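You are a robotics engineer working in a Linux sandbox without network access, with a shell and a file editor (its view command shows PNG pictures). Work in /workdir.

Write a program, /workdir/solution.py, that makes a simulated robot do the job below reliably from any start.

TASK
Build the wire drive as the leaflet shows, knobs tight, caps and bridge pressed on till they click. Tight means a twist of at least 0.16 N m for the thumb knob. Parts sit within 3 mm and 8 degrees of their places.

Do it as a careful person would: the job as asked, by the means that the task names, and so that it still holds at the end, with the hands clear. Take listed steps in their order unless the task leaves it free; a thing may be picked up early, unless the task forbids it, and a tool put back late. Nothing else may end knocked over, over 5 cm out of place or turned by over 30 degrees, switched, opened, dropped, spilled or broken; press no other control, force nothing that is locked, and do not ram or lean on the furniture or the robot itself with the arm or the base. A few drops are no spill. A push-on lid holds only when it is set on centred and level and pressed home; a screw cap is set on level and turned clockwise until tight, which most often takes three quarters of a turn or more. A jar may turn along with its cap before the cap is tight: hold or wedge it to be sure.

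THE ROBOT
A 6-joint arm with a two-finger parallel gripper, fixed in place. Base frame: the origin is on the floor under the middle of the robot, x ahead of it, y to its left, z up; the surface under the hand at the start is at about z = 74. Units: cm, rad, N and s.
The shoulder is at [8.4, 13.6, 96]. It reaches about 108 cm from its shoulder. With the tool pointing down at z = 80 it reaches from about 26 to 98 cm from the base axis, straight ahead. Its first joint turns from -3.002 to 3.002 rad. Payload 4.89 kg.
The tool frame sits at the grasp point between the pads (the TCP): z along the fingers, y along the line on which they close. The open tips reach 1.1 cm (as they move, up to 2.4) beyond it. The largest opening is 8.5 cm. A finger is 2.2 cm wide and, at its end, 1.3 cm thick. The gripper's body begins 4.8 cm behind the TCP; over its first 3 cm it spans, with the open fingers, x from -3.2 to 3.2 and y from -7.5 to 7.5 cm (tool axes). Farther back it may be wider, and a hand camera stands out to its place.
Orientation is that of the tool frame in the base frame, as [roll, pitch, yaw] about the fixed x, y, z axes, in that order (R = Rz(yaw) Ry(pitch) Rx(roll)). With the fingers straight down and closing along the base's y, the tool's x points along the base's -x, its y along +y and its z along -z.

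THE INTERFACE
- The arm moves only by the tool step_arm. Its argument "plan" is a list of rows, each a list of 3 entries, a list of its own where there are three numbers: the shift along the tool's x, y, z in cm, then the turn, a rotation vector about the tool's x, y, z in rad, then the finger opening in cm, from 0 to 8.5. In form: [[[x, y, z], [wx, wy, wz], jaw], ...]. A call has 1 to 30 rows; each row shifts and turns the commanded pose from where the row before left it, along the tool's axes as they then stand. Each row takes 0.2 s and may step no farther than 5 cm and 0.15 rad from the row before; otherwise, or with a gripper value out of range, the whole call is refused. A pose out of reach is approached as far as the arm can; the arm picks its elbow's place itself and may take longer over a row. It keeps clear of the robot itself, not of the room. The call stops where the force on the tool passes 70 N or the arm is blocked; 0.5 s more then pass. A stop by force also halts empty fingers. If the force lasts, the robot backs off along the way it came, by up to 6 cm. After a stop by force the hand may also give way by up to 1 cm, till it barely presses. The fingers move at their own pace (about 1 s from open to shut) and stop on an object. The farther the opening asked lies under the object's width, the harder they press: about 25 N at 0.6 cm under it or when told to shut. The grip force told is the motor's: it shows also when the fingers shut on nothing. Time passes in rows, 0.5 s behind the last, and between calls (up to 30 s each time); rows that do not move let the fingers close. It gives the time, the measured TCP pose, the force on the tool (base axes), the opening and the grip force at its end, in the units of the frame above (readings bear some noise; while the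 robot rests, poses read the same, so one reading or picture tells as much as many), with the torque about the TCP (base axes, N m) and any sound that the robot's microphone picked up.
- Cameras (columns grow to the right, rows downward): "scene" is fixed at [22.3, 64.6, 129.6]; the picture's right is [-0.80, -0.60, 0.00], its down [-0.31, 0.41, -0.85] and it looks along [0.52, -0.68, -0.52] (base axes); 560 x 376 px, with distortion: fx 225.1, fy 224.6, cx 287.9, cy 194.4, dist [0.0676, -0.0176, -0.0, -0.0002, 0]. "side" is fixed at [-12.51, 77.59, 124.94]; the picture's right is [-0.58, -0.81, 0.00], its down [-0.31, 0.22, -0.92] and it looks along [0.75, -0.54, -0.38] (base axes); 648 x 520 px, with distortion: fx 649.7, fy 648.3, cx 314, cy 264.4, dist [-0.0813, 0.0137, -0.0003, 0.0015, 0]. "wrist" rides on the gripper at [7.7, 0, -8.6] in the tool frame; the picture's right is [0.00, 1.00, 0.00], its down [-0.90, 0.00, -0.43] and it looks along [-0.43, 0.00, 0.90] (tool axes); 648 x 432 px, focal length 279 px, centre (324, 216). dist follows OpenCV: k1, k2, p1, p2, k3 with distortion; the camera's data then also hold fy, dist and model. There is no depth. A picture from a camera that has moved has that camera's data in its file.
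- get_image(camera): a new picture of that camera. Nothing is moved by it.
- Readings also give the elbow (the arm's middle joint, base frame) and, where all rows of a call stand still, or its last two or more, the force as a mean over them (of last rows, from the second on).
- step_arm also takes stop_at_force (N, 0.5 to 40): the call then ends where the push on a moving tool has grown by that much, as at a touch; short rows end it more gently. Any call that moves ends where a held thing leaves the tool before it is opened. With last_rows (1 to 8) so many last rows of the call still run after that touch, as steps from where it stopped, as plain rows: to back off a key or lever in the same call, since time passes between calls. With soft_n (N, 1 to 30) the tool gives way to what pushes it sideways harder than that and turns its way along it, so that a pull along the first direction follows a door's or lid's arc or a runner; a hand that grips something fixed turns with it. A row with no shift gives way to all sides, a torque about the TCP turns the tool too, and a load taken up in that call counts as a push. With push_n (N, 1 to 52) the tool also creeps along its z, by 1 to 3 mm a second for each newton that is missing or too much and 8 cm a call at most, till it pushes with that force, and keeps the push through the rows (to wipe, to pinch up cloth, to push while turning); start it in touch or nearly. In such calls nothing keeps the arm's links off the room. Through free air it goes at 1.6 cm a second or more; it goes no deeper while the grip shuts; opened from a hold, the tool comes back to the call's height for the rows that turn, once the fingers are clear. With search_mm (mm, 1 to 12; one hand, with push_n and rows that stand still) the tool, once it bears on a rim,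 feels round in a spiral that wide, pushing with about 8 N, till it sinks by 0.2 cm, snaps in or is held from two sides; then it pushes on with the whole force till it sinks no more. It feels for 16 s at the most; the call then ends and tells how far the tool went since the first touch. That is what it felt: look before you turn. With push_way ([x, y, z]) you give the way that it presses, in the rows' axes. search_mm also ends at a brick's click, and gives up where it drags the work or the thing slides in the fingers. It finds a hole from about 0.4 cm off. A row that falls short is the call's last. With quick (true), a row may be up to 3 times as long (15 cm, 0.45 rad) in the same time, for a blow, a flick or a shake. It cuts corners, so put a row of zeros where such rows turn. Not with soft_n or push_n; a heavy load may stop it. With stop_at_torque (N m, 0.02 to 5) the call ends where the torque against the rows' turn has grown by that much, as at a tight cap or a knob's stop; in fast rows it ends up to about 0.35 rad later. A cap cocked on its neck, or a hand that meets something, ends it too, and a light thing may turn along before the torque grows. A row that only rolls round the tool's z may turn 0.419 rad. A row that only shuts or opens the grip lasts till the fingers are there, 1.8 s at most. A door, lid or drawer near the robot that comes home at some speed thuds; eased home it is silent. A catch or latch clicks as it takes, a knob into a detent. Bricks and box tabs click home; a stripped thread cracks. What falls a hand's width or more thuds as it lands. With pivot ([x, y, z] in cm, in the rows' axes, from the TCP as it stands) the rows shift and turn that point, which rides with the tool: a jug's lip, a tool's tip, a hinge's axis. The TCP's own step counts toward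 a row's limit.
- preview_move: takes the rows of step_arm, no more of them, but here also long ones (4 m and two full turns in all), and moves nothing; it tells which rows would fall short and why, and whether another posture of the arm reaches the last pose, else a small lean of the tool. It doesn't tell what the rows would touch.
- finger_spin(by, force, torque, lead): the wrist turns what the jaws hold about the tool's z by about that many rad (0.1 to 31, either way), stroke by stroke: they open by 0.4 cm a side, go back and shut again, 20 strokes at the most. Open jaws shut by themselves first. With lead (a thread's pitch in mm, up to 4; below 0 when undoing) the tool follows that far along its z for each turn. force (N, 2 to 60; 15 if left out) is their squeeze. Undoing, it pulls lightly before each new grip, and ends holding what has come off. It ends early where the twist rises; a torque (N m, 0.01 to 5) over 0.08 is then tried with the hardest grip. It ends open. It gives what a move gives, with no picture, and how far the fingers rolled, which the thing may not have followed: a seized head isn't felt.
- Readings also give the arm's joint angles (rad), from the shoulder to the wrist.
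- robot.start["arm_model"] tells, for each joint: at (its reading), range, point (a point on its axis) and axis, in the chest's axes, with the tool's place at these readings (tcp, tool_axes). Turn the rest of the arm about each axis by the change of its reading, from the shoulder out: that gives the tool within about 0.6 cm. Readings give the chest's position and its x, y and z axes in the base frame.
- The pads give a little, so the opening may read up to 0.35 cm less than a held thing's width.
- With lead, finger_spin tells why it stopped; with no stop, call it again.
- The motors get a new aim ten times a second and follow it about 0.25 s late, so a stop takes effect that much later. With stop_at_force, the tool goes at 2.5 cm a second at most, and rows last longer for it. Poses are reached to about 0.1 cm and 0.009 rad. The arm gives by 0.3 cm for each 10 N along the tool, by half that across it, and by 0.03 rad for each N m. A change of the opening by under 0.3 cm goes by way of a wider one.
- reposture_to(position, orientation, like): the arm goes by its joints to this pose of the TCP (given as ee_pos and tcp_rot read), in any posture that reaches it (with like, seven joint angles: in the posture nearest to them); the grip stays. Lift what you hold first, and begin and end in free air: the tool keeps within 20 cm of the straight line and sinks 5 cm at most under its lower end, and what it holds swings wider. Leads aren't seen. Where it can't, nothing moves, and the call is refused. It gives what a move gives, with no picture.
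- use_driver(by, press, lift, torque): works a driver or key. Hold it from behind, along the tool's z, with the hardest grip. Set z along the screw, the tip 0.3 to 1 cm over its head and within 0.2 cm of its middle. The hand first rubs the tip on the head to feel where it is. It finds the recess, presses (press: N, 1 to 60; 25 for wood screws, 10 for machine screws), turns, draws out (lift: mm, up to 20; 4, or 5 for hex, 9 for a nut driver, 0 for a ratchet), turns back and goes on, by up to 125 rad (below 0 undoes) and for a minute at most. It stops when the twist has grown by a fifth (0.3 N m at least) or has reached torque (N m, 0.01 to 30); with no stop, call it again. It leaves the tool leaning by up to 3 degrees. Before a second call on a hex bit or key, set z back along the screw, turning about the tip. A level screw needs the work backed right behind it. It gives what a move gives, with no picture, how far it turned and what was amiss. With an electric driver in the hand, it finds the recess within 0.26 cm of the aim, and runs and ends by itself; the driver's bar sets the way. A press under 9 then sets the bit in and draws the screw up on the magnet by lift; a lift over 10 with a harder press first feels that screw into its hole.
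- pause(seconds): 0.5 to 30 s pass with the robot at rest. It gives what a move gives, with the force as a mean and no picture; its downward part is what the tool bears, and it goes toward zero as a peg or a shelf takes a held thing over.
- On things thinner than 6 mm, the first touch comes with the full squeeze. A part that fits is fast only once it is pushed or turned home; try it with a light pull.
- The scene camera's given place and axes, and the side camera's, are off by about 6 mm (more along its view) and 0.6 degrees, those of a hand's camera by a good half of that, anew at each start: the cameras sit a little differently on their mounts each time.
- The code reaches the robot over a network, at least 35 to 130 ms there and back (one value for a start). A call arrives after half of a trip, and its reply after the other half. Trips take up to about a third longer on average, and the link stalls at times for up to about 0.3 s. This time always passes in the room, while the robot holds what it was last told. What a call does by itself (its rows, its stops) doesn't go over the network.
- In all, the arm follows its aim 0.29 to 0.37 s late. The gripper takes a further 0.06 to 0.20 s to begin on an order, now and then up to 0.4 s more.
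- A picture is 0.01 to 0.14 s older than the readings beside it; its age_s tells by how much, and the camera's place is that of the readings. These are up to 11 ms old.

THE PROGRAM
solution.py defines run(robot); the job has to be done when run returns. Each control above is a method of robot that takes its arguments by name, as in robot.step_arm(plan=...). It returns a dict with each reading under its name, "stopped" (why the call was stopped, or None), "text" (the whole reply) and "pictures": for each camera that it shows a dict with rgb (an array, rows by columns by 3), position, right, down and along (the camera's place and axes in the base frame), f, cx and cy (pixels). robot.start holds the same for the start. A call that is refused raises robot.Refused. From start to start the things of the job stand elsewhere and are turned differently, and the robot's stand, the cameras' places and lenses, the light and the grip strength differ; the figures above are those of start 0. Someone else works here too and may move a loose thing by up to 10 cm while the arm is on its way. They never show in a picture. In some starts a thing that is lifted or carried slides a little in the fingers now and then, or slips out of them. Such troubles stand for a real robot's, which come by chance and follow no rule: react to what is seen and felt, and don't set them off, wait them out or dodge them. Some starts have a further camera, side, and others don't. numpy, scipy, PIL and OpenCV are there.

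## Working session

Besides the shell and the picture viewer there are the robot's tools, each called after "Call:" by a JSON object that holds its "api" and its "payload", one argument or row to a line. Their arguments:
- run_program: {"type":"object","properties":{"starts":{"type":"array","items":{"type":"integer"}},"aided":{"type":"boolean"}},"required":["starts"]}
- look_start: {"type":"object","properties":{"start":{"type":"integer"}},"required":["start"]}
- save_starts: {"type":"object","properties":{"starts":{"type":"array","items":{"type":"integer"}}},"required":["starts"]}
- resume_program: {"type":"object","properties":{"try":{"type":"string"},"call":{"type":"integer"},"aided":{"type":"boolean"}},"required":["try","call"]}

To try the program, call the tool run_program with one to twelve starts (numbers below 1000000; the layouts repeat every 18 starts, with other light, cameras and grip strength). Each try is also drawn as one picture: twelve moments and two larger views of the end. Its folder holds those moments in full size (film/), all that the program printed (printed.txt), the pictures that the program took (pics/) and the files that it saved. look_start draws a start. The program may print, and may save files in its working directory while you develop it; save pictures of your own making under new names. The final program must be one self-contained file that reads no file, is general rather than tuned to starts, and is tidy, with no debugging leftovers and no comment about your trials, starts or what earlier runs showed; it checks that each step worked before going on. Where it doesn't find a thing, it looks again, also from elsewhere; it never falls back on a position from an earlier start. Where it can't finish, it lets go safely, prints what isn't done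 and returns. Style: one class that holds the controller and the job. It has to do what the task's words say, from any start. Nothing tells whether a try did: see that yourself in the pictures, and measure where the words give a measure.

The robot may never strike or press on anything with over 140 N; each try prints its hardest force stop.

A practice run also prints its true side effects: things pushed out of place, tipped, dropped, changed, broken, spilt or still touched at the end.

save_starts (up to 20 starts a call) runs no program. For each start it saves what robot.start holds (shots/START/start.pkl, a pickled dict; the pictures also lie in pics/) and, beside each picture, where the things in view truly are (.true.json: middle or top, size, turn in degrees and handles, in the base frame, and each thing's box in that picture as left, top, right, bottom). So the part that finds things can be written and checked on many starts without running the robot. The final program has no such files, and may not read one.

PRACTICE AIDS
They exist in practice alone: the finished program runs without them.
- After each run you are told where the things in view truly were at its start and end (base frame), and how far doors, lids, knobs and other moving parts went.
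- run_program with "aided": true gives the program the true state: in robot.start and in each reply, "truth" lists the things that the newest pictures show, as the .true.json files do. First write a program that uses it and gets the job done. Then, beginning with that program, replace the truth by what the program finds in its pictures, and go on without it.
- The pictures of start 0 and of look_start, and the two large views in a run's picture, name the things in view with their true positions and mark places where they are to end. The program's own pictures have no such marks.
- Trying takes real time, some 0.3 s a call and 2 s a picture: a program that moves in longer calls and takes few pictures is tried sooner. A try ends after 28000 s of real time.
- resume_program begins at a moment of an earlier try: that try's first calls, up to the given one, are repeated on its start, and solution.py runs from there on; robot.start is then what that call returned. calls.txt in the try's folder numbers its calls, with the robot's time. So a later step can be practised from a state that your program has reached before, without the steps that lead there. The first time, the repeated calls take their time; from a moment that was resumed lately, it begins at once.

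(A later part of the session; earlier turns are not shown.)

Call:
{"api": "run_program", "payload": {
  "starts": [91,92,93,94],
  "aided": true
}}

```text
start 91: the program ran to its end; ended at 2567 s after 779 calls; force stops 0; side effects: none; picture: runs/022_start91/film.png
truly, at the start (base frame, cm): inlet guide middle [78.0, 18.2, 75.3], turned -89.0 degrees; middle guide middle [72.9, -12.5, 75.3], turned 163.0 degrees; outlet guide middle [51.7, -25.6, 75.3], turned -123.0 degrees; drive roll middle [62.1, 48.4, 74.6], turned 12.0 degrees; left red arm middle [73.9, 34.7, 75.7], turned 95.0 degrees; pressure roll middle [64.4, 31.3, 74.6], turned 110.0 degrees; tensioner middle [52.7, 33.7, 74.9], turned -68.0 degrees; drive roll middle [52.3, -6.5, 74.6], turned -56.0 degrees; right red arm middle [83.0, -20.4, 75.7], turned -87.0 degrees; pressure roll middle [63.3, -43.8, 74.6], turned -47.0 degrees; tensioner middle [58.2, -37.7, 74.9], turned -96.0 degrees; thumb knob middle [67.8, 55.7, 75.0], turned 135.0 degrees; yellow cap middle [74.0, 17.1, 74.6], turned 114.0 degrees; thumb knob middle [49.9, 10.0, 75.0], turned -100.0 degrees; yellow cap middle [75.1, -17.3, 74.6], turned 119.0 degrees; green bridge middle [79.6, 40.2, 74.8], turned -113.0 degrees
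truly, at the end (base frame, cm): inlet guide middle [66.7, 19.9, 78.3], turned -90.0 degrees; middle guide middle [66.7, 10.0, 78.3], turned -90.0 degrees; outlet guide middle [66.7, 0.1, 78.3], turned 90.0 degrees; drive roll middle [64.7, 14.5, 78.6], turned -30.0 degrees; left red arm middle [69.2, 15.0, 78.7], turned -91.0 degrees; pressure roll middle [68.7, 14.5, 78.6], turned 95.0 degrees; tensioner middle [52.7, 33.7, 74.9], turned -68.0 degrees; drive roll middle [64.6, 5.5, 78.6], turned -32.0 degrees; right red arm middle [69.2, 5.0, 78.7], turned -90.0 degrees; pressure roll middle [68.8, 5.5, 78.6], turned -80.0 degrees; tensioner middle [58.2, -37.7, 74.9], turned -96.0 degrees; thumb knob middle [64.6, 5.5, 80.2], turned -68.0 degrees; yellow cap middle [74.0, 17.1, 74.6], turned 114.0 degrees; thumb knob middle [64.7, 14.5, 80.2], turned 126.0 degrees; yellow cap middle [67.7, 18.4, 78.9], turned 102.0 degrees; green bridge middle [69.5, 10.0, 79.7], turned 90.0 degrees
the inlet guide test drop
the thumb knob test drop
the thumb knob was not between the fingers
the thumb knob was not between the fingers
the right red arm test drop
the middle guide is not down on its seat
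the yellow cap test drop
the yellow cap lies where the fingers cannot take it
the yellow cap lies where the fingers cannot take it
the yellow cap lies where the fingers cannot take it
the yellow cap lies where the fingers cannot take it
the yellow cap lies where the fingers cannot take it
the yellow cap lies where the fingers cannot take it
the yellow cap lies where the fingers cannot take it
Not mounted: yellow cap, yellow cap, tensioner, tensioner

start 92: the program ran to its end; ended at 1235 s after 442 calls; force stops 0; side effects: drive roll1 on the floor; picture: runs/022_start92/film.png
truly, at the start (base frame, cm): inlet guide middle [49.9, 43.8, 75.3], turned 174.0 degrees; middle guide middle [72.0, -18.3, 75.3], turned 119.0 degrees; outlet guide middle [83.5, 19.9, 75.3], turned -104.0 degrees; drive roll middle [76.1, 64.9, 74.6], turned -108.0 degrees; left red arm middle [69.0, 43.9, 75.7], turned 140.0 degrees; pressure roll middle [76.4, 33.0, 74.6], turned -30.0 degrees; tensioner middle [92.0, 46.6, 74.9], turned -74.0 degrees; drive roll middle [59.4, 4.9, 74.6], turned -20.0 degrees; right red arm middle [78.0, -0.6, 75.7], turned -100.0 degrees; pressure roll middle [58.9, -5.4, 74.6], turned 11.0 degrees; tensioner middle [55.0, -15.8, 74.9], turned -43.0 degrees; thumb knob middle [83.5, 57.1, 75.0], turned 14.0 degrees; yellow cap middle [76.9, 47.4, 74.6], turned 158.0 degrees; thumb knob middle [77.4, 7.9, 75.0], turned 68.0 degrees; yellow cap middle [63.2, -31.5, 74.6], turned -116.0 degrees; green bridge middle [47.9, 52.8, 74.8], turned 95.0 degrees
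truly, at the end (base frame, cm): inlet guide middle [66.7, 29.9, 78.3], turned -90.0 degrees; middle guide middle [66.7, 20.0, 78.3], turned 90.0 degrees; outlet guide middle [66.7, 10.1, 78.3], turned 90.0 degrees; drive roll middle [76.1, 64.9, 74.6], turned -108.0 degrees; left red arm middle [69.0, 43.9, 75.7], turned 140.0 degrees; pressure roll middle [76.4, 33.0, 74.6], turned -30.0 degrees; tensioner middle [92.0, 46.6, 74.9], turned -74.0 degrees; drive roll middle [-230.7, -175.1, 2.0], turned 24.0 degrees; right red arm middle [78.0, -0.6, 75.7], turned -100.0 degrees; pressure roll middle [58.9, -5.4, 74.6], turned 11.0 degrees; tensioner middle [55.0, -15.8, 74.9], turned -43.0 degrees; thumb knob middle [83.5, 57.1, 75.0], turned 14.0 degrees; yellow cap middle [76.9, 47.4, 74.6], turned 158.0 degrees; thumb knob middle [77.4, 7.9, 75.0], turned 68.0 degrees; yellow cap middle [63.2, -31.5, 74.6], turned -116.0 degrees; green bridge middle [47.9, 52.8, 74.8], turned 95.0 degrees
the inlet guide test drop
the drive roll test drop
the drive roll was not found
the drive roll was not found
the drive roll was not found
the drive roll was not found
the drive roll was not found
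the drive roll was not found
the drive roll was not found
Not mounted: drive roll, drive roll, thumb knob, thumb knob, left red arm, right red arm, green bridge, pressure roll, pressure roll, yellow cap, yellow cap, tensioner, tensioner

start 93: the program ran to its end; ended at 3726 s after 1154 calls; force stops 0; side effects: none; picture: runs/022_start93/film.png
truly, at the start (base frame, cm): inlet guide middle [86.7, 52.0, 75.3], turned -95.0 degrees; middle guide middle [87.1, -38.1, 75.3], turned 143.0 degrees; outlet guide middle [70.3, -50.7, 75.3], turned -79.0 degrees; drive roll middle [67.2, 31.5, 74.6], turned 146.0 degrees; left red arm middle [80.4, 46.2, 75.7], turned 86.0 degrees; pressure roll middle [58.5, 20.2, 74.6], turned -178.0 degrees; tensioner middle [62.3, 49.2, 74.9], turned -107.0 degrees; drive roll middle [81.0, 12.8, 74.6], turned -121.0 degrees; right red arm middle [94.8, -31.2, 75.7], turned 12.0 degrees; pressure roll middle [75.9, -28.2, 74.6], turned 56.0 degrees; tensioner middle [67.6, -35.0, 74.9], turned 153.0 degrees; thumb knob middle [86.8, 4.7, 75.0], turned -136.0 degrees; yellow cap middle [89.4, 15.6, 74.6], turned 156.0 degrees; thumb knob middle [66.9, -13.5, 75.0], turned -55.0 degrees; yellow cap middle [83.0, -8.8, 74.6], turned 22.0 degrees; green bridge middle [98.3, 37.0, 74.8], turned -177.0 degrees
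truly, at the end (base frame, cm): inlet guide middle [71.7, 14.9, 78.3], turned -90.0 degrees; middle guide middle [71.7, 5.0, 78.3], turned 90.0 degrees; outlet guide middle [71.7, -4.9, 78.3], turned 90.0 degrees; drive roll middle [69.6, 0.5, 78.6], turned 30.0 degrees; left red arm middle [81.4, 40.5, 75.7], turned 88.0 degrees; pressure roll middle [58.5, 20.2, 74.6], turned -178.0 degrees; tensioner middle [62.3, 49.2, 74.9], turned -107.0 degrees; drive roll middle [69.7, 9.5, 78.6], turned -30.0 degrees; right red arm middle [94.8, -31.2, 75.7], turned 12.0 degrees; pressure roll middle [75.9, -28.2, 74.6], turned 56.0 degrees; tensioner middle [67.6, -35.0, 74.9], turned 153.0 degrees; thumb knob middle [83.9, 10.0, 75.0], turned -43.0 degrees; yellow cap middle [89.4, 15.6, 74.6], turned 156.0 degrees; thumb knob middle [69.7, 9.5, 80.2], turned 1.0 degrees; yellow cap middle [83.0, -8.8, 74.6], turned 22.0 degrees; green bridge middle [98.3, 37.0, 74.8], turned -177.0 degrees
the drive roll test drop
the thumb knob test drop
no good hold was found on the thumb knob
no good hold was found on the thumb knob
no good hold was found on the thumb knob
no good hold was found on the thumb knob
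no good hold was found on the thumb knob
no good hold was found on the thumb knob
no good hold was found on the thumb knob
no good hold was found on the thumb knob
Not mounted: thumb knob, left red arm, right red arm, green bridge, pressure roll, pressure roll, yellow cap, yellow cap, tensioner, tensioner

start 94: the program ran to its end; ended at 1373 s after 483 calls; force stops 0; side effects: none; picture: runs/022_start94/film.png
truly, at the start (base frame, cm): inlet guide middle [41.5, 23.4, 75.3], turned 123.0 degrees; middle guide middle [69.8, 6.4, 75.3], turned 54.0 degrees; outlet guide middle [72.5, -32.8, 75.3], turned -5.0 degrees; drive roll middle [46.9, 40.2, 74.6], turned 169.0 degrees; left red arm middle [66.8, 17.6, 75.7], turned -110.0 degrees; pressure roll middle [62.2, 38.7, 74.6], turned 179.0 degrees; tensioner middle [43.2, 65.5, 74.9], turned 90.0 degrees; drive roll middle [56.1, -16.0, 74.6], turned -76.0 degrees; right red arm middle [79.3, -22.8, 75.7], turned -64.0 degrees; pressure roll middle [69.5, -9.5, 74.6], turned 80.0 degrees; tensioner middle [56.1, -30.3, 74.9], turned 169.0 degrees; thumb knob middle [49.9, 14.1, 75.0], turned -108.0 degrees; yellow cap middle [51.7, 37.6, 74.6], turned 95.0 degrees; thumb knob middle [61.8, -13.1, 75.0], turned 159.0 degrees; yellow cap middle [47.0, 3.4, 74.6], turned -166.0 degrees; green bridge middle [64.8, 30.8, 74.8], turned -75.0 degrees
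truly, at the end (base frame, cm): inlet guide middle [58.2, 20.9, 78.0], turned -113.0 degrees; middle guide middle [56.7, 10.0, 78.3], turned 89.0 degrees; outlet guide middle [56.7, 0.1, 78.3], turned 90.0 degrees; drive roll middle [46.9, 40.2, 74.6], turned 169.0 degrees; left red arm middle [66.8, 17.6, 75.7], turned -110.0 degrees; pressure roll middle [62.2, 38.7, 74.6], turned 179.0 degrees; tensioner middle [43.2, 65.5, 74.9], turned 90.0 degrees; drive roll middle [56.1, -16.0, 74.6], turned -76.0 degrees; right red arm middle [79.3, -22.8, 75.7], turned -64.0 degrees; pressure roll middle [69.5, -9.5, 74.6], turned 80.0 degrees; tensioner middle [56.1, -30.3, 74.9], turned 169.0 degrees; thumb knob middle [49.9, 14.1, 75.0], turned -108.0 degrees; yellow cap middle [51.7, 37.6, 74.6], turned 95.0 degrees; thumb knob middle [61.8, -13.1, 75.0], turned 159.0 degrees; yellow cap middle [47.0, 3.4, 74.6], turned -166.0 degrees; green bridge middle [64.8, 30.8, 74.8], turned -75.0 degrees
the outlet guide test drop
the inlet guide is not on its seat
solution.py:1355: RuntimeWarning: invalid value encountered in arccos
  axis, angle = unit(np.cross(up, (0, 0, 1))), np.arccos(min(1, up[2]))
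the inlet guide was not found
the inlet guide was not found
the inlet guide was not found
the inlet guide was not found
the inlet guide was not found
the inlet guide was not found
the inlet guide was not found
Not mounted: inlet guide, drive roll, drive roll, thumb knob, thumb knob, left red arm, right red arm, green bridge, pressure roll, pressure roll, yellow cap, yellow cap, tensioner, tensioner
```

```bash
cd /workdir/runs; grep -v inspect 022_start91/log.txt | awk '/DROPPED/{p=1} p' | cut -c1-210 | head -130
```

```text
 DROPPED [(array([-5.3,  1.8,  0.8]), 83)]
 !! 61 mount_part the inlet guide test drop [70.49 17.22 86.3 ] t 138.0 None
recover 61 [<inlet guide -11.2>]
# 62 [<inlet guide -11.2>] t 139.7 cpu 57
  search 62 [inlet guide]
   search_housing 62 [inlet guide]
    pin_down 79 0.79 ('<inlet guide [68.6 16.  77.7] up0.1 m1.79>', array([-6. ,  1.8,  0.8]), np.float64(83.0), 'TRUE[-0.06  0.08  0.07] yaw-0 tilt83')
  grasp t 244.1 <inlet guide [68.6 16.  77.7] up0.1 m1.79> {mark=7.76 width=2.40 opening=2.90} lean 0.65 ('pinch', array([-1.,  0., -0.]), array([0. , 0.5, 1.8])) w 2.42 36.2 TRUE[ 0.02 -0.03 -0.11] yaw-0 tilt8
  set_down up [ 0. -0.  1.]
   . 88 step_arm {'stop_at_force': 3} [  3.03 -13.15  -2.94] F [0.3, -0.3, 1.2] w 2.42 touch 
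  examine 90 [<inlet guide [54.  18.  75.3] up1.0 m2.00>]
   study [pic93] + [<inlet guide [54.1 18.2 75.3] up1.0 m1.74>] - []
  examined [('<inlet guide [54.1 18.2 75.3] up1.0 m1.74>', array([0., 0., 1.]), 'TRUE[0.02 0.07 0.08] yaw-1 tilt0')]
  grasp t 295.9 <inlet guide [54.1 18.2 75.3] up1.0 m1.74> {opening=2.60 mark=2.32 width=1.20} lean 0.0  w 1.2 36.1 TRUE[-0.02  0.04 -0.08] yaw-1 tilt0
  hold 109 True [0.76 0.77] [ 0. -0.  0.] [-0.  0. -0.] TRUE[-0.    0.02 -0.03] yaw-0 tilt1
   . 111 step_arm {'stop_at_force': 8} [-0.03 -0.08 -0.02] F [3.4, -1.8, 0.7] w 1.2 touch 
  lower True [-0.03 -0.08 -0.02] [3.4, -1.8, 0.7]
# 122 [<middle guide 0.0>] t 323.0 cpu 129
  grasp t 338.1 <middle guide [ 73.  -12.5  75.3] up1.0 m1.53> {opening=2.60 mark=2.32 width=1.20} lean 0.0  w 1.18 36.6 TRUE[-0.04  0.02 -0.08] yaw-0 tilt0
  hold 132 True [0.82 0.83] [ 0.  0. -0.] [0. 0. 0.] TRUE[ 0.01 -0.05 -0.05] yaw0 tilt0
   . 138 step_arm {'stop_at_force': 8} [-0.08 -0.06  0.  ] F [0.5, -0.8, 0.6] w 1.18 touch 
  lower True [-0.08 -0.06  0.  ] [0.5, -0.8, 0.6]
# 149 [<outlet guide 11.2>] t 373.2 cpu 131
  grasp t 386.5 <outlet guide [ 52.1 -25.   75.3] up1.0 m1.76> {opening=2.60 mark=2.25 width=1.20} lean 0.01  w 1.22 37.2 TRUE[-0.06 -0.05 -0.08] yaw-1 tilt1
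  hold 158 True [0.79 0.82] [-0.  0. -0.] [ 0. -0.  0.] TRUE[-0.02 -0.01 -0.02] yaw-0 tilt0
   . 164 step_arm {'stop_at_force': 8} [0.04 0.   0.01] F [-0.1, 0.5, -0.1] w 1.22 touch 
  lower True [0.04 0.   0.01] [-0.1, 0.5, -0.1]
# 175 [<drive roll -4.5>] t 418.3 cpu 134
  grasp t 430.4 <drive roll [62.1 48.4 74.5] up1.0 m1.99> {opening=5.34 mark=2.39 width=3.94} lean 0.0  w 4.02 39.9 TRUE[-0.08 -0.07 -0.08] yaw0 tilt0
  hold 184 True [0.73 0.74] [ 0. -0. -0.] [-0.  0.  0.] TRUE[-0.06  0.02 -0.07] yaw-0 tilt0
   . 188 step_arm {'stop_at_force': 8} [0.09 0.01 0.01] F [-2.2, 3.4, 1.1] w 4.02 touch 
  lower True [0.09 0.01 0.01] [-2.2, 3.4, 1.1]
# 199 [<drive roll 4.5>] t 466.7 cpu 136
  grasp t 480.9 <drive roll [52.3 -6.6 74.5] up1.0 m1.94> {opening=5.34 mark=2.39 width=3.94} lean 0.0  w 4.0 38.6 TRUE[-0.04  0.06 -0.08] yaw-1 tilt0
  hold 208 True [0.72 0.73] [0. 0. 0.] [-0.  0.  0.] TRUE[-0.04 -0.01 -0.11] yaw-2 tilt0
   . 214 step_arm {'stop_at_force': 8} [ 0.01 -0.07  0.01] F [0.5, -0.1, 0.3] w 4.0 touch 
  lower True [ 0.01 -0.07  0.01] [0.5, -0.1, 0.3]
# 225 [<thumb knob -4.5>] t 517.7 cpu 139
  grasp t 530.4 <thumb knob [49.9 10.  75. ] up1.0 m1.68> {opening=3.88 mark=2.29 width=2.48} lean 0.0  w 2.49 33.2 TRUE[-0.02 -0.03 -0.16] yaw0 tilt0
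  hold 235 True [0.77 0.78] [0. 0. 0.] [0. 0. 0.] TRUE[-0.09  0.04 -0.11] yaw0 tilt0
   . 238 step_arm {'stop_at_force': 8} [-0.03 -0.05  0.6 ] F [-2.5, 2.0, 1.4] w 2.49 touch 
  lower True [-0.03 -0.05  0.6 ] [-2.5, 2.0, 1.4]
  . 239 finger_spin {'by': 20, 'force': 15, 'torque': 0.22, 'lead': 1}  F [-0.2, 0.1, -1.0] w 3.65  ['fingers rolled: 18.326', 'strokes: 7']
  . 240 finger_spin {'by': 20, 'force': 15, 'torque': 0.22, 'lead': 1}  F [0.1, 0.0, -0.7] w 3.57  ['fingers rolled: 15.708', 'strokes: 6']
  . 241 finger_spin {'by': 20, 'force': 15, 'torque': 0.22, 'lead': 1}  F [-0.4, 0.8, -0.7] w 3.59 the twist at the wrist rose to the torque asked for ['fingers rolled: 3.944', 'strokes: 4']
# 251 [<thumb knob 4.5>] t 726.4 cpu 142
  grasp t 738.6 <thumb knob [67.8 55.6 75. ] up1.0 m1.66> {opening=3.88 mark=2.30 width=2.48} lean 0.0  w 2.5 32.4 TRUE[-0.12  0.04 -0.16] yaw0 tilt0
 DROPPED [(array([-3.2, -9.4, -1.7]), 95), (array([-4.5, -2.1,  3.3]), 0)]
 !! 262 mount_part the thumb knob test drop [64.11 11.73 85.66] t 745.9 None
recover 262 [<thumb knob 4.5>]
# 263 [<thumb knob 4.5>] t 747.6 cpu 143
  search 263 [thumb knob]
   search_housing 263 [thumb knob]
   study [pic265] + [<thumb knob [57.5 13.  75.2] up0.2 m1.43>] - []
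   examine 271 [<thumb knob [57.5 13.  75.2] up0.2 m1.43>]
    study [pic274] + [<thumb knob [57.5 13.1 75.2] up0.2 m1.45>] - []
   examined [('<thumb knob [57.5 13.1 75.2] up0.2 m1.45>', array([-0.98,  0.  ,  0.18]), 'TRUE[-0.07  0.21  0.06] yaw0 tilt95')]
  search 282 [thumb knob]
   search_housing 282 [thumb knob]
   study [pic284] + [<thumb knob [57.5 12.9 75.2] up0.2 m1.37>] - []
   examine 290 [<thumb knob [57.5 12.9 75.2] up0.2 m1.37>]
    study [pic293] + [<thumb knob [57.5 13.2 75.2] up0.2 m1.39>] - []
   examined [('<thumb knob [57.5 13.2 75.2] up0.2 m1.39>', array([-0.98,  0.  ,  0.18]), 'TRUE[-0.03  0.11  0.06] yaw0 tilt95')]
   !! 303 grasp the thumb knob was not between the fingers [58.1  13.59 76.71] t 918.9 None
recover 303 [<thumb knob 4.5>]
# 304 [<thumb knob 4.5>] t 920.4 cpu 219
  search 304 [thumb knob]
   search_housing 304 [thumb knob]
   study [pic306] + [<thumb knob [57.6 12.9 75.2] up0.2 m1.40>] - []
   examine 312 [<thumb knob [57.6 12.9 75.2] up0.2 m1.40>]
    study [pic315] + [<thumb knob [57.5 13.2 75.2] up0.2 m1.47>] - []
   examined [('<thumb knob [57.5 13.2 75.2] up0.2 m1.47>', array([-0.98,  0.  ,  0.18]), 'TRUE[-0.06 -0.02  0.06] yaw0 tilt95')]
  search 323 [thumb knob]
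   search_housing 323 [thumb knob]
   study [pic325] + [<thumb knob [57.5 13.1 75.2] up0.2 m1.38>] - []
   examine 331 [<thumb knob [57.5 13.1 75.2] up0.2 m1.38>]
    study [pic334] + [<thumb knob [57.5 13.2 75.2] up0.2 m1.44>] - []
   examined [('<thumb knob [57.5 13.2 75.2] up0.2 m1.44>', array([-0.98,  0.  ,  0.18]), 'TRUE[-0.07 -0.01  0.06] yaw0 tilt95')]
   !! 345 grasp the thumb knob was not between the fingers [58.07 13.38 76.86] t 1092.6 None
recover 345 [<thumb knob 4.5>]
# 346 [<thumb knob 4.5>] t 1094.1 cpu 312
  search 346 [thumb knob]
   search_housing 346 [thumb knob]
   study [pic348] + [<thumb knob [57.6 13.  75.2] up0.2 m1.38>] - []
   examine 354 [<thumb knob [57.6 13.  75.2] up0.2 m1.38>]
    study [pic357] + [<thumb knob [57.6 12.8 75.2] up0.2 m1.35>] - []
   examined [('<thumb knob [57.6 12.8 75.2] up0.2 m1.35>', array([-0.98,  0.  ,  0.18]), 'TRUE[-0.08  0.11  0.06] yaw0 tilt95')]
  grasp t 1194.6 <thumb knob [57.6 12.8 75.2] up0.2 m1.35> {mark=8.59 width=2.48 opening=3.88} lean 0.68 ('pinch', array([-0.3,  1. ,  0. ]), array([-0.3, -0.1,  1.1])) w 2.41 40.1 TRUE[ 0.17  0.1  -0.05] yaw0 
  set_down up [0. 0. 1.]
   . 373 step_arm {'stop_at_force': 3} [ -6.5  -10.66  -4.74] F [-0.8, -0.8, 1.1] w 2.41 touch 
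  examine 375 [<thumb knob [54. 12. 75.] up1.0 m2.00>]
   study [pic377] + [<thumb knob [53.6 12.3 75. ] up1.0 m1.69>] - []
  examined [('<thumb knob [53.6 12.3 75. ] up1.0 m1.69>', array([0., 0., 1.]), 'TRUE[0.01 0.04 0.06] yaw0 tilt0')]
  grasp t 1242.1 <thumb knob [53.5 12.2 75. ] up1.0 m1.69> {opening=3.88 mark=2.40 width=2.48} lean 0.0  w 2.46 32.9 TRUE[-0.04 -0.05 -0.16] yaw0 tilt0
  hold 393 True [0.76 0.76] [ 0. -0.  0.] [-0.  0. -0.] TRUE[-0.05 -0.01 -0.08] yaw0 tilt0
   . 396 step_arm {'stop_at_force': 8} [-0.03 -0.06  0.64] F [0.8, 0.2, 0.9] w 2.46 touch 
  lower True [-0.03 -0.06  0.64] [0.8, 0.2, 0.9]
  . 397 finger_spin {'by': 20, 'force': 15, 'torque': 0.22, 'lead': 1}  F [-0.2, 0.3, 0.3] w 3.69  ['fingers rolled: 18.5', 'strokes: 7']
  . 399 finger_spin {'by': 20, 'force': 15, 'torque': 0.22, 'lead': 1}  F [-0.2, -0.2, 0.2] w 3.59  ['fingers rolled: 15.708', 'strokes: 6']
  . 401 finger_spin {'by': 20, 'force': 15, 'torque': 0.22, 'lead': 1}  F [-0.7, 0.5, -0.1] w 3.71 the twist at the wrist rose to the torque asked for ['fingers rolled: 3.508', 'strokes: 4']
# 411 [<left red arm -1.3>] t 1438.5 cpu 386
  grasp t 1467.9 <left red arm [73.9 34.3 74.7] up1.0 m1.98> {mark=4.08 width=0.98 opening=2.38} lean 0.0 ('pinch', array([-0.9,  0.5,  0. ]), array([-3.2, -0.7,  1.4])) w 1.0 40.7 TRUE[-0.01 -0.02 -0.09] yaw-1
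  set_down up [0. 0. 1.]
   . 422 step_arm {'stop_at_force': 3} [-22.11  10.99  -2.99] F [-0.4, -0.7, 0.7] w 1.0 touch 
  grasp t 1489.0 <left red arm [78.  30.2 74.7] up1.0 m2.00> {opening=2.38 mark=2.29 width=0.98} lean 0.0  w 1.01 40.8 TRUE[ 0.01  0.02 -0.09] yaw0 tilt0
  hold 434 True [0.81 0.81] [0. 0. 0.] [0. 0. 0.] TRUE[-0.02 -0.02 -0.1 ] yaw-0 tilt0
   . 437 step_arm {'stop_at_force': 8} [ 0.07 -0.12  2.93] F [-0.8, 2.2, -0.4] w 1.01 touch 
   . 438 step_arm {'push_n': 8, 'search_mm': 3} [ 0.02 -0.09 -0.02] F [0.4, 0.4, -0.1] w 1.01 stopped in row 3: it sank and bears again, or is held from two sides; the commanded pose is now the measured o ['the
  lower True [ 0.02 -0.09 -0.02] [0.4, 0.4, -0.1]
# 449 [<right red arm 1.3>] t 1524.6 cpu 407
  grasp t 1539.8 <right red arm [ 83.1 -20.9  74.7] up1.0 m2.09> {opening=2.38 mark=2.38 width=0.98} lean 0.0  w 1.01 40.7 TRUE[ 0.01 -0.03 -0.09] yaw0 tilt0
 DROPPED [(array([-4.6,  1.3,  3.6]), 54)]
 !! 461 mount_part the right red arm test drop [65.7  14.31 86.73] t 1546.6 None
recover 461 [<right red arm 1.3>]
# 462 [<right red arm 1.3>] t 1548.5 cpu 408
  search 462 [right red arm]
   search_housing 462 [right red arm]
    pin_down 479 0.79 ('<right red arm [67.4 14.1 79.8] up0.6 m1.79>', array([-4.2,  0.6,  2.8]), np.float64(54.0), 'TRUE[-0.    0.02  0.16] yaw-0 tilt54')
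     pin_down 487 0.88 ('<middle guide [66.4 10.  78.4] up0.9 m1.88>', array([ 0. , -0.4,  1.5]), np.float64(19.0), 'TRUE[-0.04  0.04  0.1 ] yaw0 tilt18')
  grasp t 1717.0 <right red arm [67.4 14.2 79.8] up0.6 m1.79> {mark=7.87 width=0.98 opening=2.38} lean 0.19 ('pinch', array([-1.,  0.,  0.]), array([ 3.2, -0.3,  1.8])) w 1.0 40.7 TRUE[ 0.    0.01 -0.06] yaw-0 
  set_down up [-0. -0.  1.]
   . 496 step_arm {'stop_at_force': 3} [-11.43 -16.92  -2.93] F [-0.4, 0.4, -0.3] w 1.0 touch 
  examine 498 [<right red arm [52.  16.  74.7] up1.0 m2.00>]
   study [pic500] + [<right red arm [51.9 16.  74.7] up1.0 m2.00>] - []
  examined [('<right red arm [51.9 16.  74.7] up1.0 m2.00>', array([0., 0., 1.]), 'TRUE[-0.03 -0.02  0.09] yaw-1 tilt0')]
  grasp t 1761.5 <right red arm [51.9 16.  74.7] up1.0 m2.00> {opening=2.38 mark=2.38 width=0.98} lean 0.0  w 0.98 40.2 TRUE[ 0.03 -0.04 -0.09] yaw-0 tilt0
  hold 516 True [0.9 0.9] [0. 0. 0.] [ 0. -0.  0.] TRUE[-0.01 -0.04 -0.05] yaw-0 tilt0
   . 519 step_arm {'stop_at_force': 8} [-0.04  0.06 -0.02] F [0.2, 0.1, 0.9] w 0.98 touch 
  lower True [-0.04  0.06 -0.02] [0.2, 0.1, 0.9]
# 530 [<middle guide 0.0>] t 1794.9 cpu 530
```

```bash
cd /workdir/runs; for s in 92 93 94; do echo == $s; cat 022_start$s/log.txt | awk '/DROPPED/{p=1} p' | cut -c1-200 | head -$([ $s = 93 ] && echo 55 || echo 28); done
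```

```text
== 92
 DROPPED [(array([ 5.6, -9. , -2.3]), 90)]
 !! 60 mount_part the inlet guide test drop [63.96 15.63 86.2 ] t 142.8 None
recover 60 [<inlet guide -11.2>]
# 61 [<inlet guide -11.2>] t 144.5 cpu 53
  search 61 [inlet guide]
   search_housing 61 [inlet guide]
   study [pic63] + [<inlet guide [57.3 15.  74.5] up0.0 m1.75>] - []
   examine 69 [<inlet guide [57.3 15.  74.5] up0.0 m1.75>]
    study [pic72] + [<inlet guide [57.3 15.  74.5] up0.0 m1.70>] - []
   examined [('<inlet guide [57.3 15.  74.5] up0.0 m1.70>', array([0., 1., 0.]), 'TRUE[ 0.02 -0.02  0.09] yaw0 tilt90')]
  study [pic80] + [<pressure roll [60.1  4.8 74.5] up1.0 m1.27>] - [<drive roll [59.4  4.9 74.5] up1.0 m1.74>]
  grasp t 239.7 <inlet guide [57.3 15.  74.5] up0.0 m1.70> {mark=10.13 width=2.40 opening=3.80} lean 0.64 ('pinch', array([-1., -0.,  0.]), array([-0. ,  0.5,  1.8])) w 2.41 18.9 TRUE[-0.18  0.01  0.0
  set_down up [-0. -0.  1.]
   . 89 step_arm {'stop_at_force': 3} [ 17.44 -12.08  -2.73] F [0.2, 0.1, 0.3] w 2.41 touch 
  examine 91 [<inlet guide [54.  14.  75.3] up1.0 m2.00>]
   study [pic93] + [<inlet guide [54.1 13.8 75.3] up1.0 m1.82> <drive roll [59.4  4.9 74.5] up1.0 m1.78>] - [<pressure roll [60.1  4.8 74.5] up1.0 m1.27>]
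  examined [('<inlet guide [54.1 13.8 75.3] up1.0 m1.82>', array([0., 0., 1.]), 'TRUE[-0.01  0.    0.09] yaw-0 tilt0')]
  grasp t 287.4 <inlet guide [54.1 13.8 75.3] up1.0 m1.82> {opening=2.60 mark=2.31 width=1.20} lean 0.0  w 1.18 19.2 TRUE[ 0.02 -0.02 -0.09] yaw0 tilt0
  hold 108 True [0.92 0.92] [0. 0. 0.] [-0. -0. -0.] TRUE[ 0.07  0.05 -0.14] yaw-0 tilt0
  lower True [-0.01  0.06  0.01] [-1.7, -0.5, 6.8]
 inspect <inlet guide -11.2> 0.82 TRUE[-0.    0.03  0.09] yaw-0 tilt0
# 123 [<middle guide 0.0>] t 321.4 cpu 105
  grasp t 334.2 <middle guide [ 72.  -18.3  75.3] up1.0 m1.63> {opening=2.60 mark=2.10 width=1.20} lean 0.0  w 1.21 19.3 TRUE[ 0.04 -0.01 -0.09] yaw0 tilt0
  hold 133 True [0.92 0.92] [ 0. -0.  0.] [0. 0. 0.] TRUE[-0.03  0.03 -0.05] yaw-0 tilt0
   . 136 step_arm {'stop_at_force': 8} [-0.04 -0.03 -0.  ] F [0.4, 0.9, 1.2] w 1.21 touch 
  lower True [-0.04 -0.03 -0.  ] [0.4, 0.9, 1.2]
 inspect <middle guide 0.0> 0.81 TRUE[-0.02  0.01  0.09] yaw-0 tilt0
# 147 [<outlet guide 11.2>] t 367.9 cpu 106
== 93
 DROPPED [(array([-26.5,  -4.6,  -2.4]), 0), (array([  1. , -12.5,  -2.4]), 180)]
 !! 214 mount_part the drive roll test drop [68.18 -1.92 85.57] t 535.6 None
recover 214 [<drive roll -4.5>]
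# 215 [<drive roll -4.5>] t 537.5 cpu 153
  search 215 [drive roll]
   search_housing 215 [drive roll]
    inspect <inlet guide -11.2> 0.81 TRUE[0.01 0.02 0.05] yaw0 tilt0
    inspect <middle guide 0.0> 0.88 TRUE[-0.01  0.04  0.05] yaw0 tilt0
    inspect <outlet guide 11.2> 0.82 TRUE[-0.03  0.05  0.05] yaw0 tilt0
   study [pic217] + [<drive roll [59.1  4.  74.6] up1.0 m1.89>] - []
   examine 223 [<drive roll [59.1  4.  74.6] up1.0 m1.89>]
    study [pic226] + [<drive roll [59.2  4.  74.6] up1.0 m1.77>] - []
   examined [('<drive roll [59.2  4.  74.6] up1.0 m1.77>', array([0., 0., 1.]), 'TRUE[ 0.04 -0.    0.05] yaw0 tilt180')]
  grasp t 624.8 <drive roll [59.2  4.  74.6] up1.0 m1.77> {opening=5.34 mark=2.33 width=3.94} lean 0.0  w 4.02 26.2 TRUE[-0.02  0.09 -0.05] yaw0 tilt180
  hold 242 True [0.89 0.88] [-0. -0. -0.] [-0.  0. -0.] TRUE[-0.07 -0.05 -0.06] yaw-0 tilt180
   . 244 step_arm {'stop_at_force': 8} [-0.03  0.03  0.01] F [0.7, -0.5, 0.0] w 4.02 touch 
  lower True [-0.03  0.03  0.01] [0.7, -0.5, 0.0]
 inspect <drive roll -4.5> 0.81 TRUE[-0.    0.08  0.05] yaw0 tilt180
# 255 [<drive roll 4.5>] t 655.0 cpu 191
  examine 255 [<drive roll [67.2 31.5 74.6] up1.0 m1.69>]
   study [pic258] + [<drive roll [67.1 31.5 74.6] up1.0 m1.85>] - []
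  examined [('<drive roll [67.1 31.5 74.6] up1.0 m1.85>', array([0., 0., 1.]), 'TRUE[0.09 0.04 0.05] yaw1 tilt0')]
  grasp t 690.9 <drive roll [67.  31.4 74.6] up1.0 m1.85> {opening=5.34 mark=2.32 width=3.94} lean 0.0  w 4.01 25.5 TRUE[-0.12  0.12 -0.05] yaw0 tilt0
  hold 273 True [0.82 0.81] [ 0. -0.  0.] [ 0.  0. -0.] TRUE[-0.1  -0.   -0.04] yaw0 tilt0
   . 276 step_arm {'stop_at_force': 8} [-0.07  0.02 -0.01] F [1.3, -0.5, 0.7] w 4.01 touch 
  lower True [-0.07  0.02 -0.01] [1.3, -0.5, 0.7]
 inspect <drive roll 4.5> 0.86 TRUE[-0.   -0.01  0.05] yaw0 tilt0
# 287 [<thumb knob -4.5>] t 723.3 cpu 195
  grasp t 736.7 <thumb knob [86.7  4.6 75.1] up1.0 m1.69> {opening=3.88 mark=2.34 width=2.48} lean 0.0  w 2.42 21.6 TRUE[-0.11 -0.02 -0.13] yaw0 tilt0
 DROPPED [(array([0.1, 4.5, 1. ]), 180), (array([18.5, -4.8, -2. ]), 0)]
 !! 297 mount_part the thumb knob test drop [72.75  4.97 85.88] t 741.6 None
recover 297 [<thumb knob -4.5>]
# 298 [<thumb knob -4.5>] t 743.5 cpu 198
  search 298 [thumb knob]
   search_housing 298 [thumb knob]
    pin_down 315 0.71 ('<thumb knob [76.2  4.8 77.9] up-1.0 m1.71>', array([0.1, 4.5, 1. ]), np.float64(179.0), 'TRUE[ 0.02  0.06 -0.02] yaw0 tilt180')
    inspect <inlet guide -11.2> 0.79 TRUE[0.01 0.02 0.05] yaw0 tilt0
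    inspect <middle guide 0.0> 0.87 TRUE[-0.01  0.04  0.05] yaw0 tilt0
    inspect <outlet guide 11.2> 0.82 TRUE[-0.03  0.05  0.05] yaw0 tilt0
   study [pic300] + [<thumb knob [99.5 21.6 75.2] up0.2 m1.49>] - []
   examine 315 [<thumb knob [99.5 21.6 75.2] up0.2 m1.49>]
   examined []
  grasp t 863.2 <thumb knob [76.2  4.9 77.9] up-1.0 m1.71> {mark=3.07 width=2.48 opening=3.88} lean 0.01 ('pinch', array([ 0.3, -1. , -0. ]), array([-0. , -0. ,  1.8])) w 2.49 21.6 TRUE[-0.03 -0.07  0
  set_down up [-0.  0. -1.]
   . 333 step_arm {'stop_at_force': 3} [-0.63 14.35 -3.1 ] F [0.5, -0.5, 0.4] w 2.49 touch 
  examine 335 [<thumb knob [ 66.8 -13.5  75.1] up1.0 m1.69>]
   study [pic337] + [<thumb knob [ 66.8 -13.5  75.1] up1.0 m1.59>] - []
  examined [('<thumb knob [ 66.8 -13.5  75.1] up1.0 m1.59>', array([0., 0., 1.]), 'TRUE[0.06 0.04 0.03] yaw0 tilt0')]
  grasp t 921.2 <thumb knob [ 66.8 -13.5  75.1] up1.0 m1.59> {opening=3.88 mark=2.36 width=2.48} lean 0.0  w 2.48 21.4 TRUE[-0.08 -0.05 -0.13] yaw0 tilt0
  hold 353 True [0.82 0.82] [-0. -0.  0.] [-0.  0. -0.] TRUE[-0.02 -0.   -0.1 ] yaw0 tilt0
   . 355 step_arm {'stop_at_force': 8} [ 0.   -0.03  0.62] F [-0.6, 0.7, 0.3] w 2.48 touch 
  lower True [ 0.   -0.03  0.62] [-0.6, 0.7, 0.3]
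  . 356 finger_spin {'by': 20, 'force': 15, 'torque': 0.22, 'lead': 1}  F [1.1, 0.7, 0.0] w 3.73  ['fingers rolled: 18.326', 'strokes: 7']
  . 358 finger_spin {'by': 20, 'force': 15, 'torque': 0.22, 'lead': 1}  F [-0.1, 0.4, 0.2] w 3.6  ['fingers rolled: 15.708', 'strokes: 6']
  . 360 finger_spin {'by': 20, 'force': 15, 'torque': 0.22, 'lead': 1}  F [-0.3, 0.2, 0.0] w 3.62 the twist at the wrist rose to the torque asked for ['fingers rolled: 3.595', 'strokes: 4']
== 94
 DROPPED [(array([-5.4,  2.8,  0.6]), 90)]
 !! 130 mount_part the outlet guide test drop [57.11 14.39 86.17] t 270.4 None
recover 130 [<outlet guide 11.2>]
# 131 [<outlet guide 11.2>] t 272.0 cpu 87
  search 131 [outlet guide]
   search_housing 131 [outlet guide]
    pin_down 148 0.87 ('<outlet guide [58.7 15.6 77.5] up-0.0 m1.87>', array([-5.5,  2. ,  0.6]), np.float64(90.0), 'TRUE[ 0.05 -0.01  0.08] yaw0 tilt90')
     pin_down 156 0.46 None
     !! 156 inspect the inlet guide is not on its seat [59.11 21.75 93.36] t 369.5 None
    pin_down 164 0.75 ('<inlet guide [58.7 15.6 77.5] up0.1 m1.75>', array([-5.6,  2. ,  0.6]), np.float64(86.0), 'TRUE[-1.25  5.36  0.49] yaw-94 tilt110')
    inspect <middle guide 0.0> 0.87 TRUE[0.03 0.09 0.03] yaw-1 tilt0
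   study [pic133] + [] - [<drive roll [24.1 -0.  74.6] up1.0 m1.26> <thumb knob [25.  11.4 75.1] up1.0 m1.28>]
  grasp t 464.3 <outlet guide [58.7 15.5 77.5] up-0.0 m1.87> {mark=2.59 width=0.80 opening=2.20} lean 0.0 ('pinch', array([-0., -0., -1.]), array([ 4.5, -0.1,  1.6])) w 0.76 36.1 TRUE[-0.02  0.03 -0.0
  set_down up [-0.  1. -0.]
   . 174 step_arm {'stop_at_force': 3} [32.69 10.56 -2.48] F [0.5, 0.6, 0.4] w 0.76 touch 
  examine 176 [<outlet guide [46.  30.  74.6] up-0.0 m2.00>]
   study [pic178] + [<outlet guide [46.1 30.  74.6] up0.0 m1.76>] - []
  examined [('<outlet guide [46.1 30.  74.6] up0.0 m1.76>', array([0., 1., 0.]), 'TRUE[ 0.04 -0.04  0.03] yaw-0 tilt90')]
  grasp t 517.9 <outlet guide [46.1 30.  74.6] up0.0 m1.76> {mark=10.10 width=2.40 opening=3.80} lean 0.64 ('pinch', array([-1.,  0., -0.]), array([0. , 0.5, 1.8])) w 2.42 33.1 TRUE[-0.12 -0.    0.04]
  set_down up [0. 0. 1.]
   . 194 step_arm {'stop_at_force': 3} [31.58 11.06 -2.89] F [-0.2, -0.8, 0.5] w 2.42 touch 
  examine 196 [<outlet guide [46.  30.  75.3] up1.0 m2.00>]
   study [pic198] + [<outlet guide [45.9 30.1 75.3] up1.0 m1.81>] - []
  examined [('<outlet guide [45.9 30.1 75.3] up1.0 m1.81>', array([0., 0., 1.]), 'TRUE[ 0.08 -0.04  0.03] yaw0 tilt0')]
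  grasp t 570.2 <outlet guide [45.9 30.1 75.3] up1.0 m1.81> {opening=2.60 mark=2.25 width=1.20} lean 0.0  w 1.21 32.7 TRUE[-0.02 -0.05 -0.03] yaw0 tilt0
  hold 215 True [0.81 0.77] [ 0. -0. -0.] [0. 0. 0.] TRUE[-0.05 -0.04 -0.05] yaw0 tilt0
   . 218 step_arm {'stop_at_force': 8} [-0.03 -0.07 -0.  ] F [-0.1, -2.0, -0.1] w 1.21 touch 
  lower True [-0.03 -0.07 -0.  ] [-0.1, -2.0, -0.1]
```

```bash
cd /workdir/runs; echo == 91; grep -v inspect 022_start91/log.txt | awk '/^# 530/{p=1} p' | grep -v -e hold -e lower -e touch | cut -c1-190 | head -32; echo == 92; grep DROPPED 022_start92/log.txt; echo == 93;  awk '/^# .*thumb knob 4.5/{p=1} p' 022_start93/log.txt | grep -v -e inspect -e touch | cut -c1-220 | head -36; echo == 94; awk '/call|^# 229/{p=1} NR>45' 022_start94/log.txt | grep -v -e touch | cut -c1-190 | head -24
```

```text
== 91
# 530 [<middle guide 0.0>] t 1794.9 cpu 530
  grasp t 1832.8 <middle guide [66.4 10.  78.4] up0.9 m1.88> {mark=3.44 width=1.20 opening=2.60} lean 0.33 ('pinch', array([-0.,  1., -0.]), array([0. , 0. , 0.9])) w 1.21 36.8 TRUE[-0.03 -0
  set_down up [ 0. -0.  1.]
  grasp t 1851.5 <middle guide [54.  10.2 75.3] up1.0 m1.66> {opening=2.60 mark=2.40 width=1.20} lean 0.0  w 1.2 36.5 TRUE[-0.04 -0.06 -0.08] yaw-1 tilt0
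# 566 [<green bridge 0.0>] t 1882.4 cpu 557
  grasp t 1895.2 <green bridge [79.6 40.2 74.8] up1.0 m1.83> {opening=5.60 mark=2.18 width=4.20} lean 0.0  w 4.2 37.6 TRUE[-0.1   0.05 -0.15] yaw0 tilt0
# 589 [<pressure roll -4.5>] t 1927.5 cpu 559
  grasp t 1941.0 <pressure roll [64.5 31.2 74.5] up1.0 m2.15> {opening=5.36 mark=2.39 width=3.96} lean 0.0  w 3.82 40.3 TRUE[-0.03  0.05 -0.08] yaw0 tilt0
# 615 [<pressure roll 4.5>] t 1975.8 cpu 562
  grasp t 1989.8 <pressure roll [ 63.3 -43.9  74.5] up1.0 m2.01> {opening=5.36 mark=2.34 width=3.96} lean 0.0  w 4.02 39.4 TRUE[-0.07  0.05 -0.08] yaw0 tilt0
# 639 [<yellow cap -4.5>] t 2024.8 cpu 565
  grasp t 2040.6 <yellow cap [ 75.1 -17.3  74.7] up1.0 m1.84> {opening=3.28 mark=2.40 width=1.88} lean 0.01  w 1.87 40.4 TRUE[-0.06  0.09 -0.13] yaw0 tilt0
 DROPPED [(array([-7.1,  7.2, -2.3]), 0), (array([-8.4,  0.9,  2. ]), 72)]
 !! 650 mount_part the yellow cap test drop [66.63 18.04 85.63] t 2047.3 None
recover 650 [<yellow cap -4.5>]
# 651 [<yellow cap -4.5>] t 2049.0 cpu 569
  search 651 [yellow cap]
   search_housing 651 [yellow cap]
    pin_down 669 0.81 ('<yellow cap [67.9 18.3 78.9] up0.4 m1.81>', array([-8.3,  1.1,  2. ]), np.float64(69.0), 'TRUE[-0.05  0.08  0.05] yaw0 tilt72')
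  !! 669 fetch the yellow cap lies where the fingers cannot take it [70.4  19.1  93.85] t 2098.4 None
recover 669 [<yellow cap -4.5>]
# 670 [<yellow cap -4.5>] t 2125.4 cpu 601
  search 670 [yellow cap]
   search_housing 670 [yellow cap]
    pin_down 687 0.86 ('<yellow cap [67.9 18.3 78.9] up0.4 m1.86>', array([-8.4,  1.1,  2. ]), np.float64(69.0), 'TRUE[-0.04  0.07  0.07] yaw0 tilt72')
  !! 687 fetch the yellow cap lies where the fingers cannot take it [70.44 19.08 93.84] t 2170.2 None
recover 687 [<yellow cap -4.5>]
# 688 [<yellow cap -4.5>] t 2196.7 cpu 632
  search 688 [yellow cap]
   search_housing 688 [yellow cap]
    pin_down 705 0.86 ('<yellow cap [67.9 18.3 78.9] up0.3 m1.86>', array([-8.4,  1.1,  2. ]), np.float64(70.0), 'TRUE[-0.04  0.07  0.08] yaw0 tilt72')
  !! 705 fetch the yellow cap lies where the fingers cannot take it [70.55 19.06 93.81] t 2243.0 None
== 92
 DROPPED [(array([ 5.6, -9. , -2.3]), 90)]
 DROPPED [(array([-44.9,   9.5,  -2.3]), 0), (array([ 42.1, -25.8,  -0.9]), 90)]
== 93
# 370 [<thumb knob 4.5>] t 1115.3 cpu 263
  examine 370 [<thumb knob [84.  10.  74.9] up-1.0 m2.00>]
   study [pic373] + [<thumb knob [84.  10.1 74.9] up-1.0 m1.65>] - []
  examined [('<thumb knob [84.  10.1 74.9] up-1.0 m1.65>', array([-0.,  0., -1.]), 'TRUE[ 0.02 -0.05  0.03] yaw0 tilt180')]
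  grasp t 1178.4 <thumb knob [84.  10.1 74.9] up-1.0 m1.65> {mark=3.70 width=2.48 opening=3.88} lean 0.0 ('pinch', array([0., 1., 0.]), array([ 0. , -0. ,  1.8])) w 2.47 21.9 TRUE[-0.01  0.06 -0.03] yaw0 tilt180
  set_down up [-0.  0. -1.]
  examine 391 [<thumb knob [84.  10.  74.9] up-1.0 m2.00>]
   study [pic393] + [<thumb knob [84.1 10.  74.9] up-1.0 m1.62>] - []
  examined [('<thumb knob [84.1 10.  74.9] up-1.0 m1.62>', array([-0.,  0., -1.]), 'TRUE[ 0.1  -0.02  0.03] yaw0 tilt180')]
  grasp t 1250.7 <thumb knob [84.1 10.  74.9] up-1.0 m1.62> {mark=3.62 width=2.48 opening=3.88} lean 0.0 ('pinch', array([1., 0., 0.]), array([0. , 0. , 1.8])) w 2.47 21.4 TRUE[ 0.03  0.02 -0.13] yaw0 tilt180
  set_down up [-0.  0. -1.]
  examine 410 [<thumb knob [84.  10.  74.9] up-1.0 m2.00>]
   study [pic413] + [<thumb knob [84.   9.9 74.9] up-1.0 m1.62>] - []
  examined [('<thumb knob [84.   9.9 74.9] up-1.0 m1.62>', array([-0.,  0., -1.]), 'TRUE[0.04 0.02 0.03] yaw0 tilt180')]
  grasp t 1321.8 <thumb knob [84.   9.9 74.9] up-1.0 m1.62> {mark=3.66 width=2.48 opening=3.88} lean 0.0 ('pinch', array([0.7, 0.7, 0. ]), array([ 0. , -0. ,  1.8])) w 2.49 21.9 TRUE[-0.04 -0.01 -0.03] yaw0 tilt180
  set_down up [-0.  0. -1.]
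  examine 430 [<thumb knob [84.  10.  74.9] up-1.0 m2.00>]
   study [pic432] + [<thumb knob [84.2 10.2 74.9] up-1.0 m1.63>] - []
  examined [('<thumb knob [84.2 10.2 74.9] up-1.0 m1.63>', array([-0.,  0., -1.]), 'TRUE[0.05 0.03 0.03] yaw0 tilt180')]
  grasp t 1393.7 <thumb knob [84.1 10.2 74.9] up-1.0 m1.63> {mark=3.66 width=2.48 opening=3.88} lean 0.0 ('pinch', array([-0.7,  0.7,  0. ]), array([0. , 0. , 1.8])) w 2.45 21.6 TRUE[-0.01 -0.07 -0.03] yaw0 tilt180
  set_down up [-0.  0. -1.]
  examine 449 [<thumb knob [84.  10.  74.9] up-1.0 m2.00>]
   study [pic451] + [<thumb knob [84.  10.  74.9] up-1.0 m1.61>] - []
  examined [('<thumb knob [84.  10.  74.9] up-1.0 m1.61>', array([-0.,  0., -1.]), 'TRUE[0.04 0.   0.03] yaw0 tilt180')]
  grasp t 1463.4 <thumb knob [84.  10.  74.9] up-1.0 m1.61> {mark=3.62 width=2.48 opening=3.88} lean 0.0 ('pinch', array([-1.,  0.,  0.]), array([0. , 0. , 1.8])) w 2.47 21.4 TRUE[ 0.04  0.03 -0.13] yaw0 tilt180
  set_down up [-0.  0. -1.]
  examine 468 [<thumb knob [84.  10.  74.9] up-1.0 m2.00>]
   study [pic470] + [<thumb knob [83.9 10.  74.9] up-1.0 m1.62>] - []
  examined [('<thumb knob [83.9 10.  74.9] up-1.0 m1.62>', array([-0.,  0., -1.]), 'TRUE[ 0.06 -0.03  0.03] yaw0 tilt180')]
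  !! 476 fetch no good hold was found on the thumb knob [86.57 10.32 89.86] t 1494.2 None
recover 476 [<thumb knob 4.5>]
# 477 [<thumb knob 4.5>] t 1512.4 cpu 433
  grasp t 1552.0 <thumb knob [83.9 10.  74.9] up-1.0 m1.62> {mark=3.55 width=2.48 opening=3.88} lean 0.0 ('pinch', array([-0.7, -0.7,  0. ]), array([ 0. , -0. ,  1.8])) w 2.45 21.4 TRUE[ 0.06  0.06 -0.13] yaw0 tilt180
  set_down up [-0.  0. -1.]
  examine 494 [<thumb knob [84.  10.  74.9] up-1.0 m2.00>]
   study [pic496] + [<thumb knob [84.  10.  74.9] up-1.0 m1.65>] - []
== 94
  grasp t 570.2 <outlet guide [45.9 30.1 75.3] up1.0 m1.81> {opening=2.60 mark=2.25 width=1.20} lean 0.0  w 1.21 32.7 TRUE[-0.02 -0.05 -0.03] yaw0 tilt0
  hold 215 True [0.81 0.77] [ 0. -0. -0.] [0. 0. 0.] TRUE[-0.05 -0.04 -0.05] yaw0 tilt0
  lower True [-0.03 -0.07 -0.  ] [-0.1, -2.0, -0.1]
 inspect <outlet guide 11.2> 0.86 TRUE[0.01 0.09 0.03] yaw-0 tilt0
# 229 [<inlet guide -11.2>] t 602.8 cpu 243
  search 232 [inlet guide]
   search_housing 232 [inlet guide]
    inspect <middle guide 0.0> 0.89 TRUE[0.03 0.09 0.03] yaw-1 tilt0
    inspect <outlet guide 11.2> 0.88 TRUE[0.01 0.09 0.03] yaw-0 tilt0
   study [pic243] + [<thumb knob [88.3 38.3 75.1] up1.0 m1.31>] - []
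   study [pic253] + [] - [<thumb knob [88.3 38.3 75.1] up1.0 m1.31>]
   search_housing 275 [inlet guide]
    inspect <middle guide 0.0> 0.89 TRUE[0.03 0.09 0.03] yaw-1 tilt0
    inspect <outlet guide 11.2> 0.88 TRUE[0.01 0.09 0.03] yaw-0 tilt0
   !! 283 search the inlet guide was not found [61.03 21.3  93.12] t 769.0 None
recover 283 [<inlet guide -11.2>]
# 284 [<inlet guide -11.2>] t 793.7 cpu 332
  search 284 [inlet guide]
   search_housing 308 [inlet guide]
    inspect <middle guide 0.0> 0.87 TRUE[0.03 0.09 0.03] yaw-1 tilt0
    inspect <outlet guide 11.2> 0.86 TRUE[0.01 0.09 0.03] yaw-0 tilt0
   !! 316 search the inlet guide was not found [61.16 21.23 93.37] t 853.9 None
recover 316 [<inlet guide -11.2>]
# 317 [<inlet guide -11.2>] t 885.4 cpu 374
```

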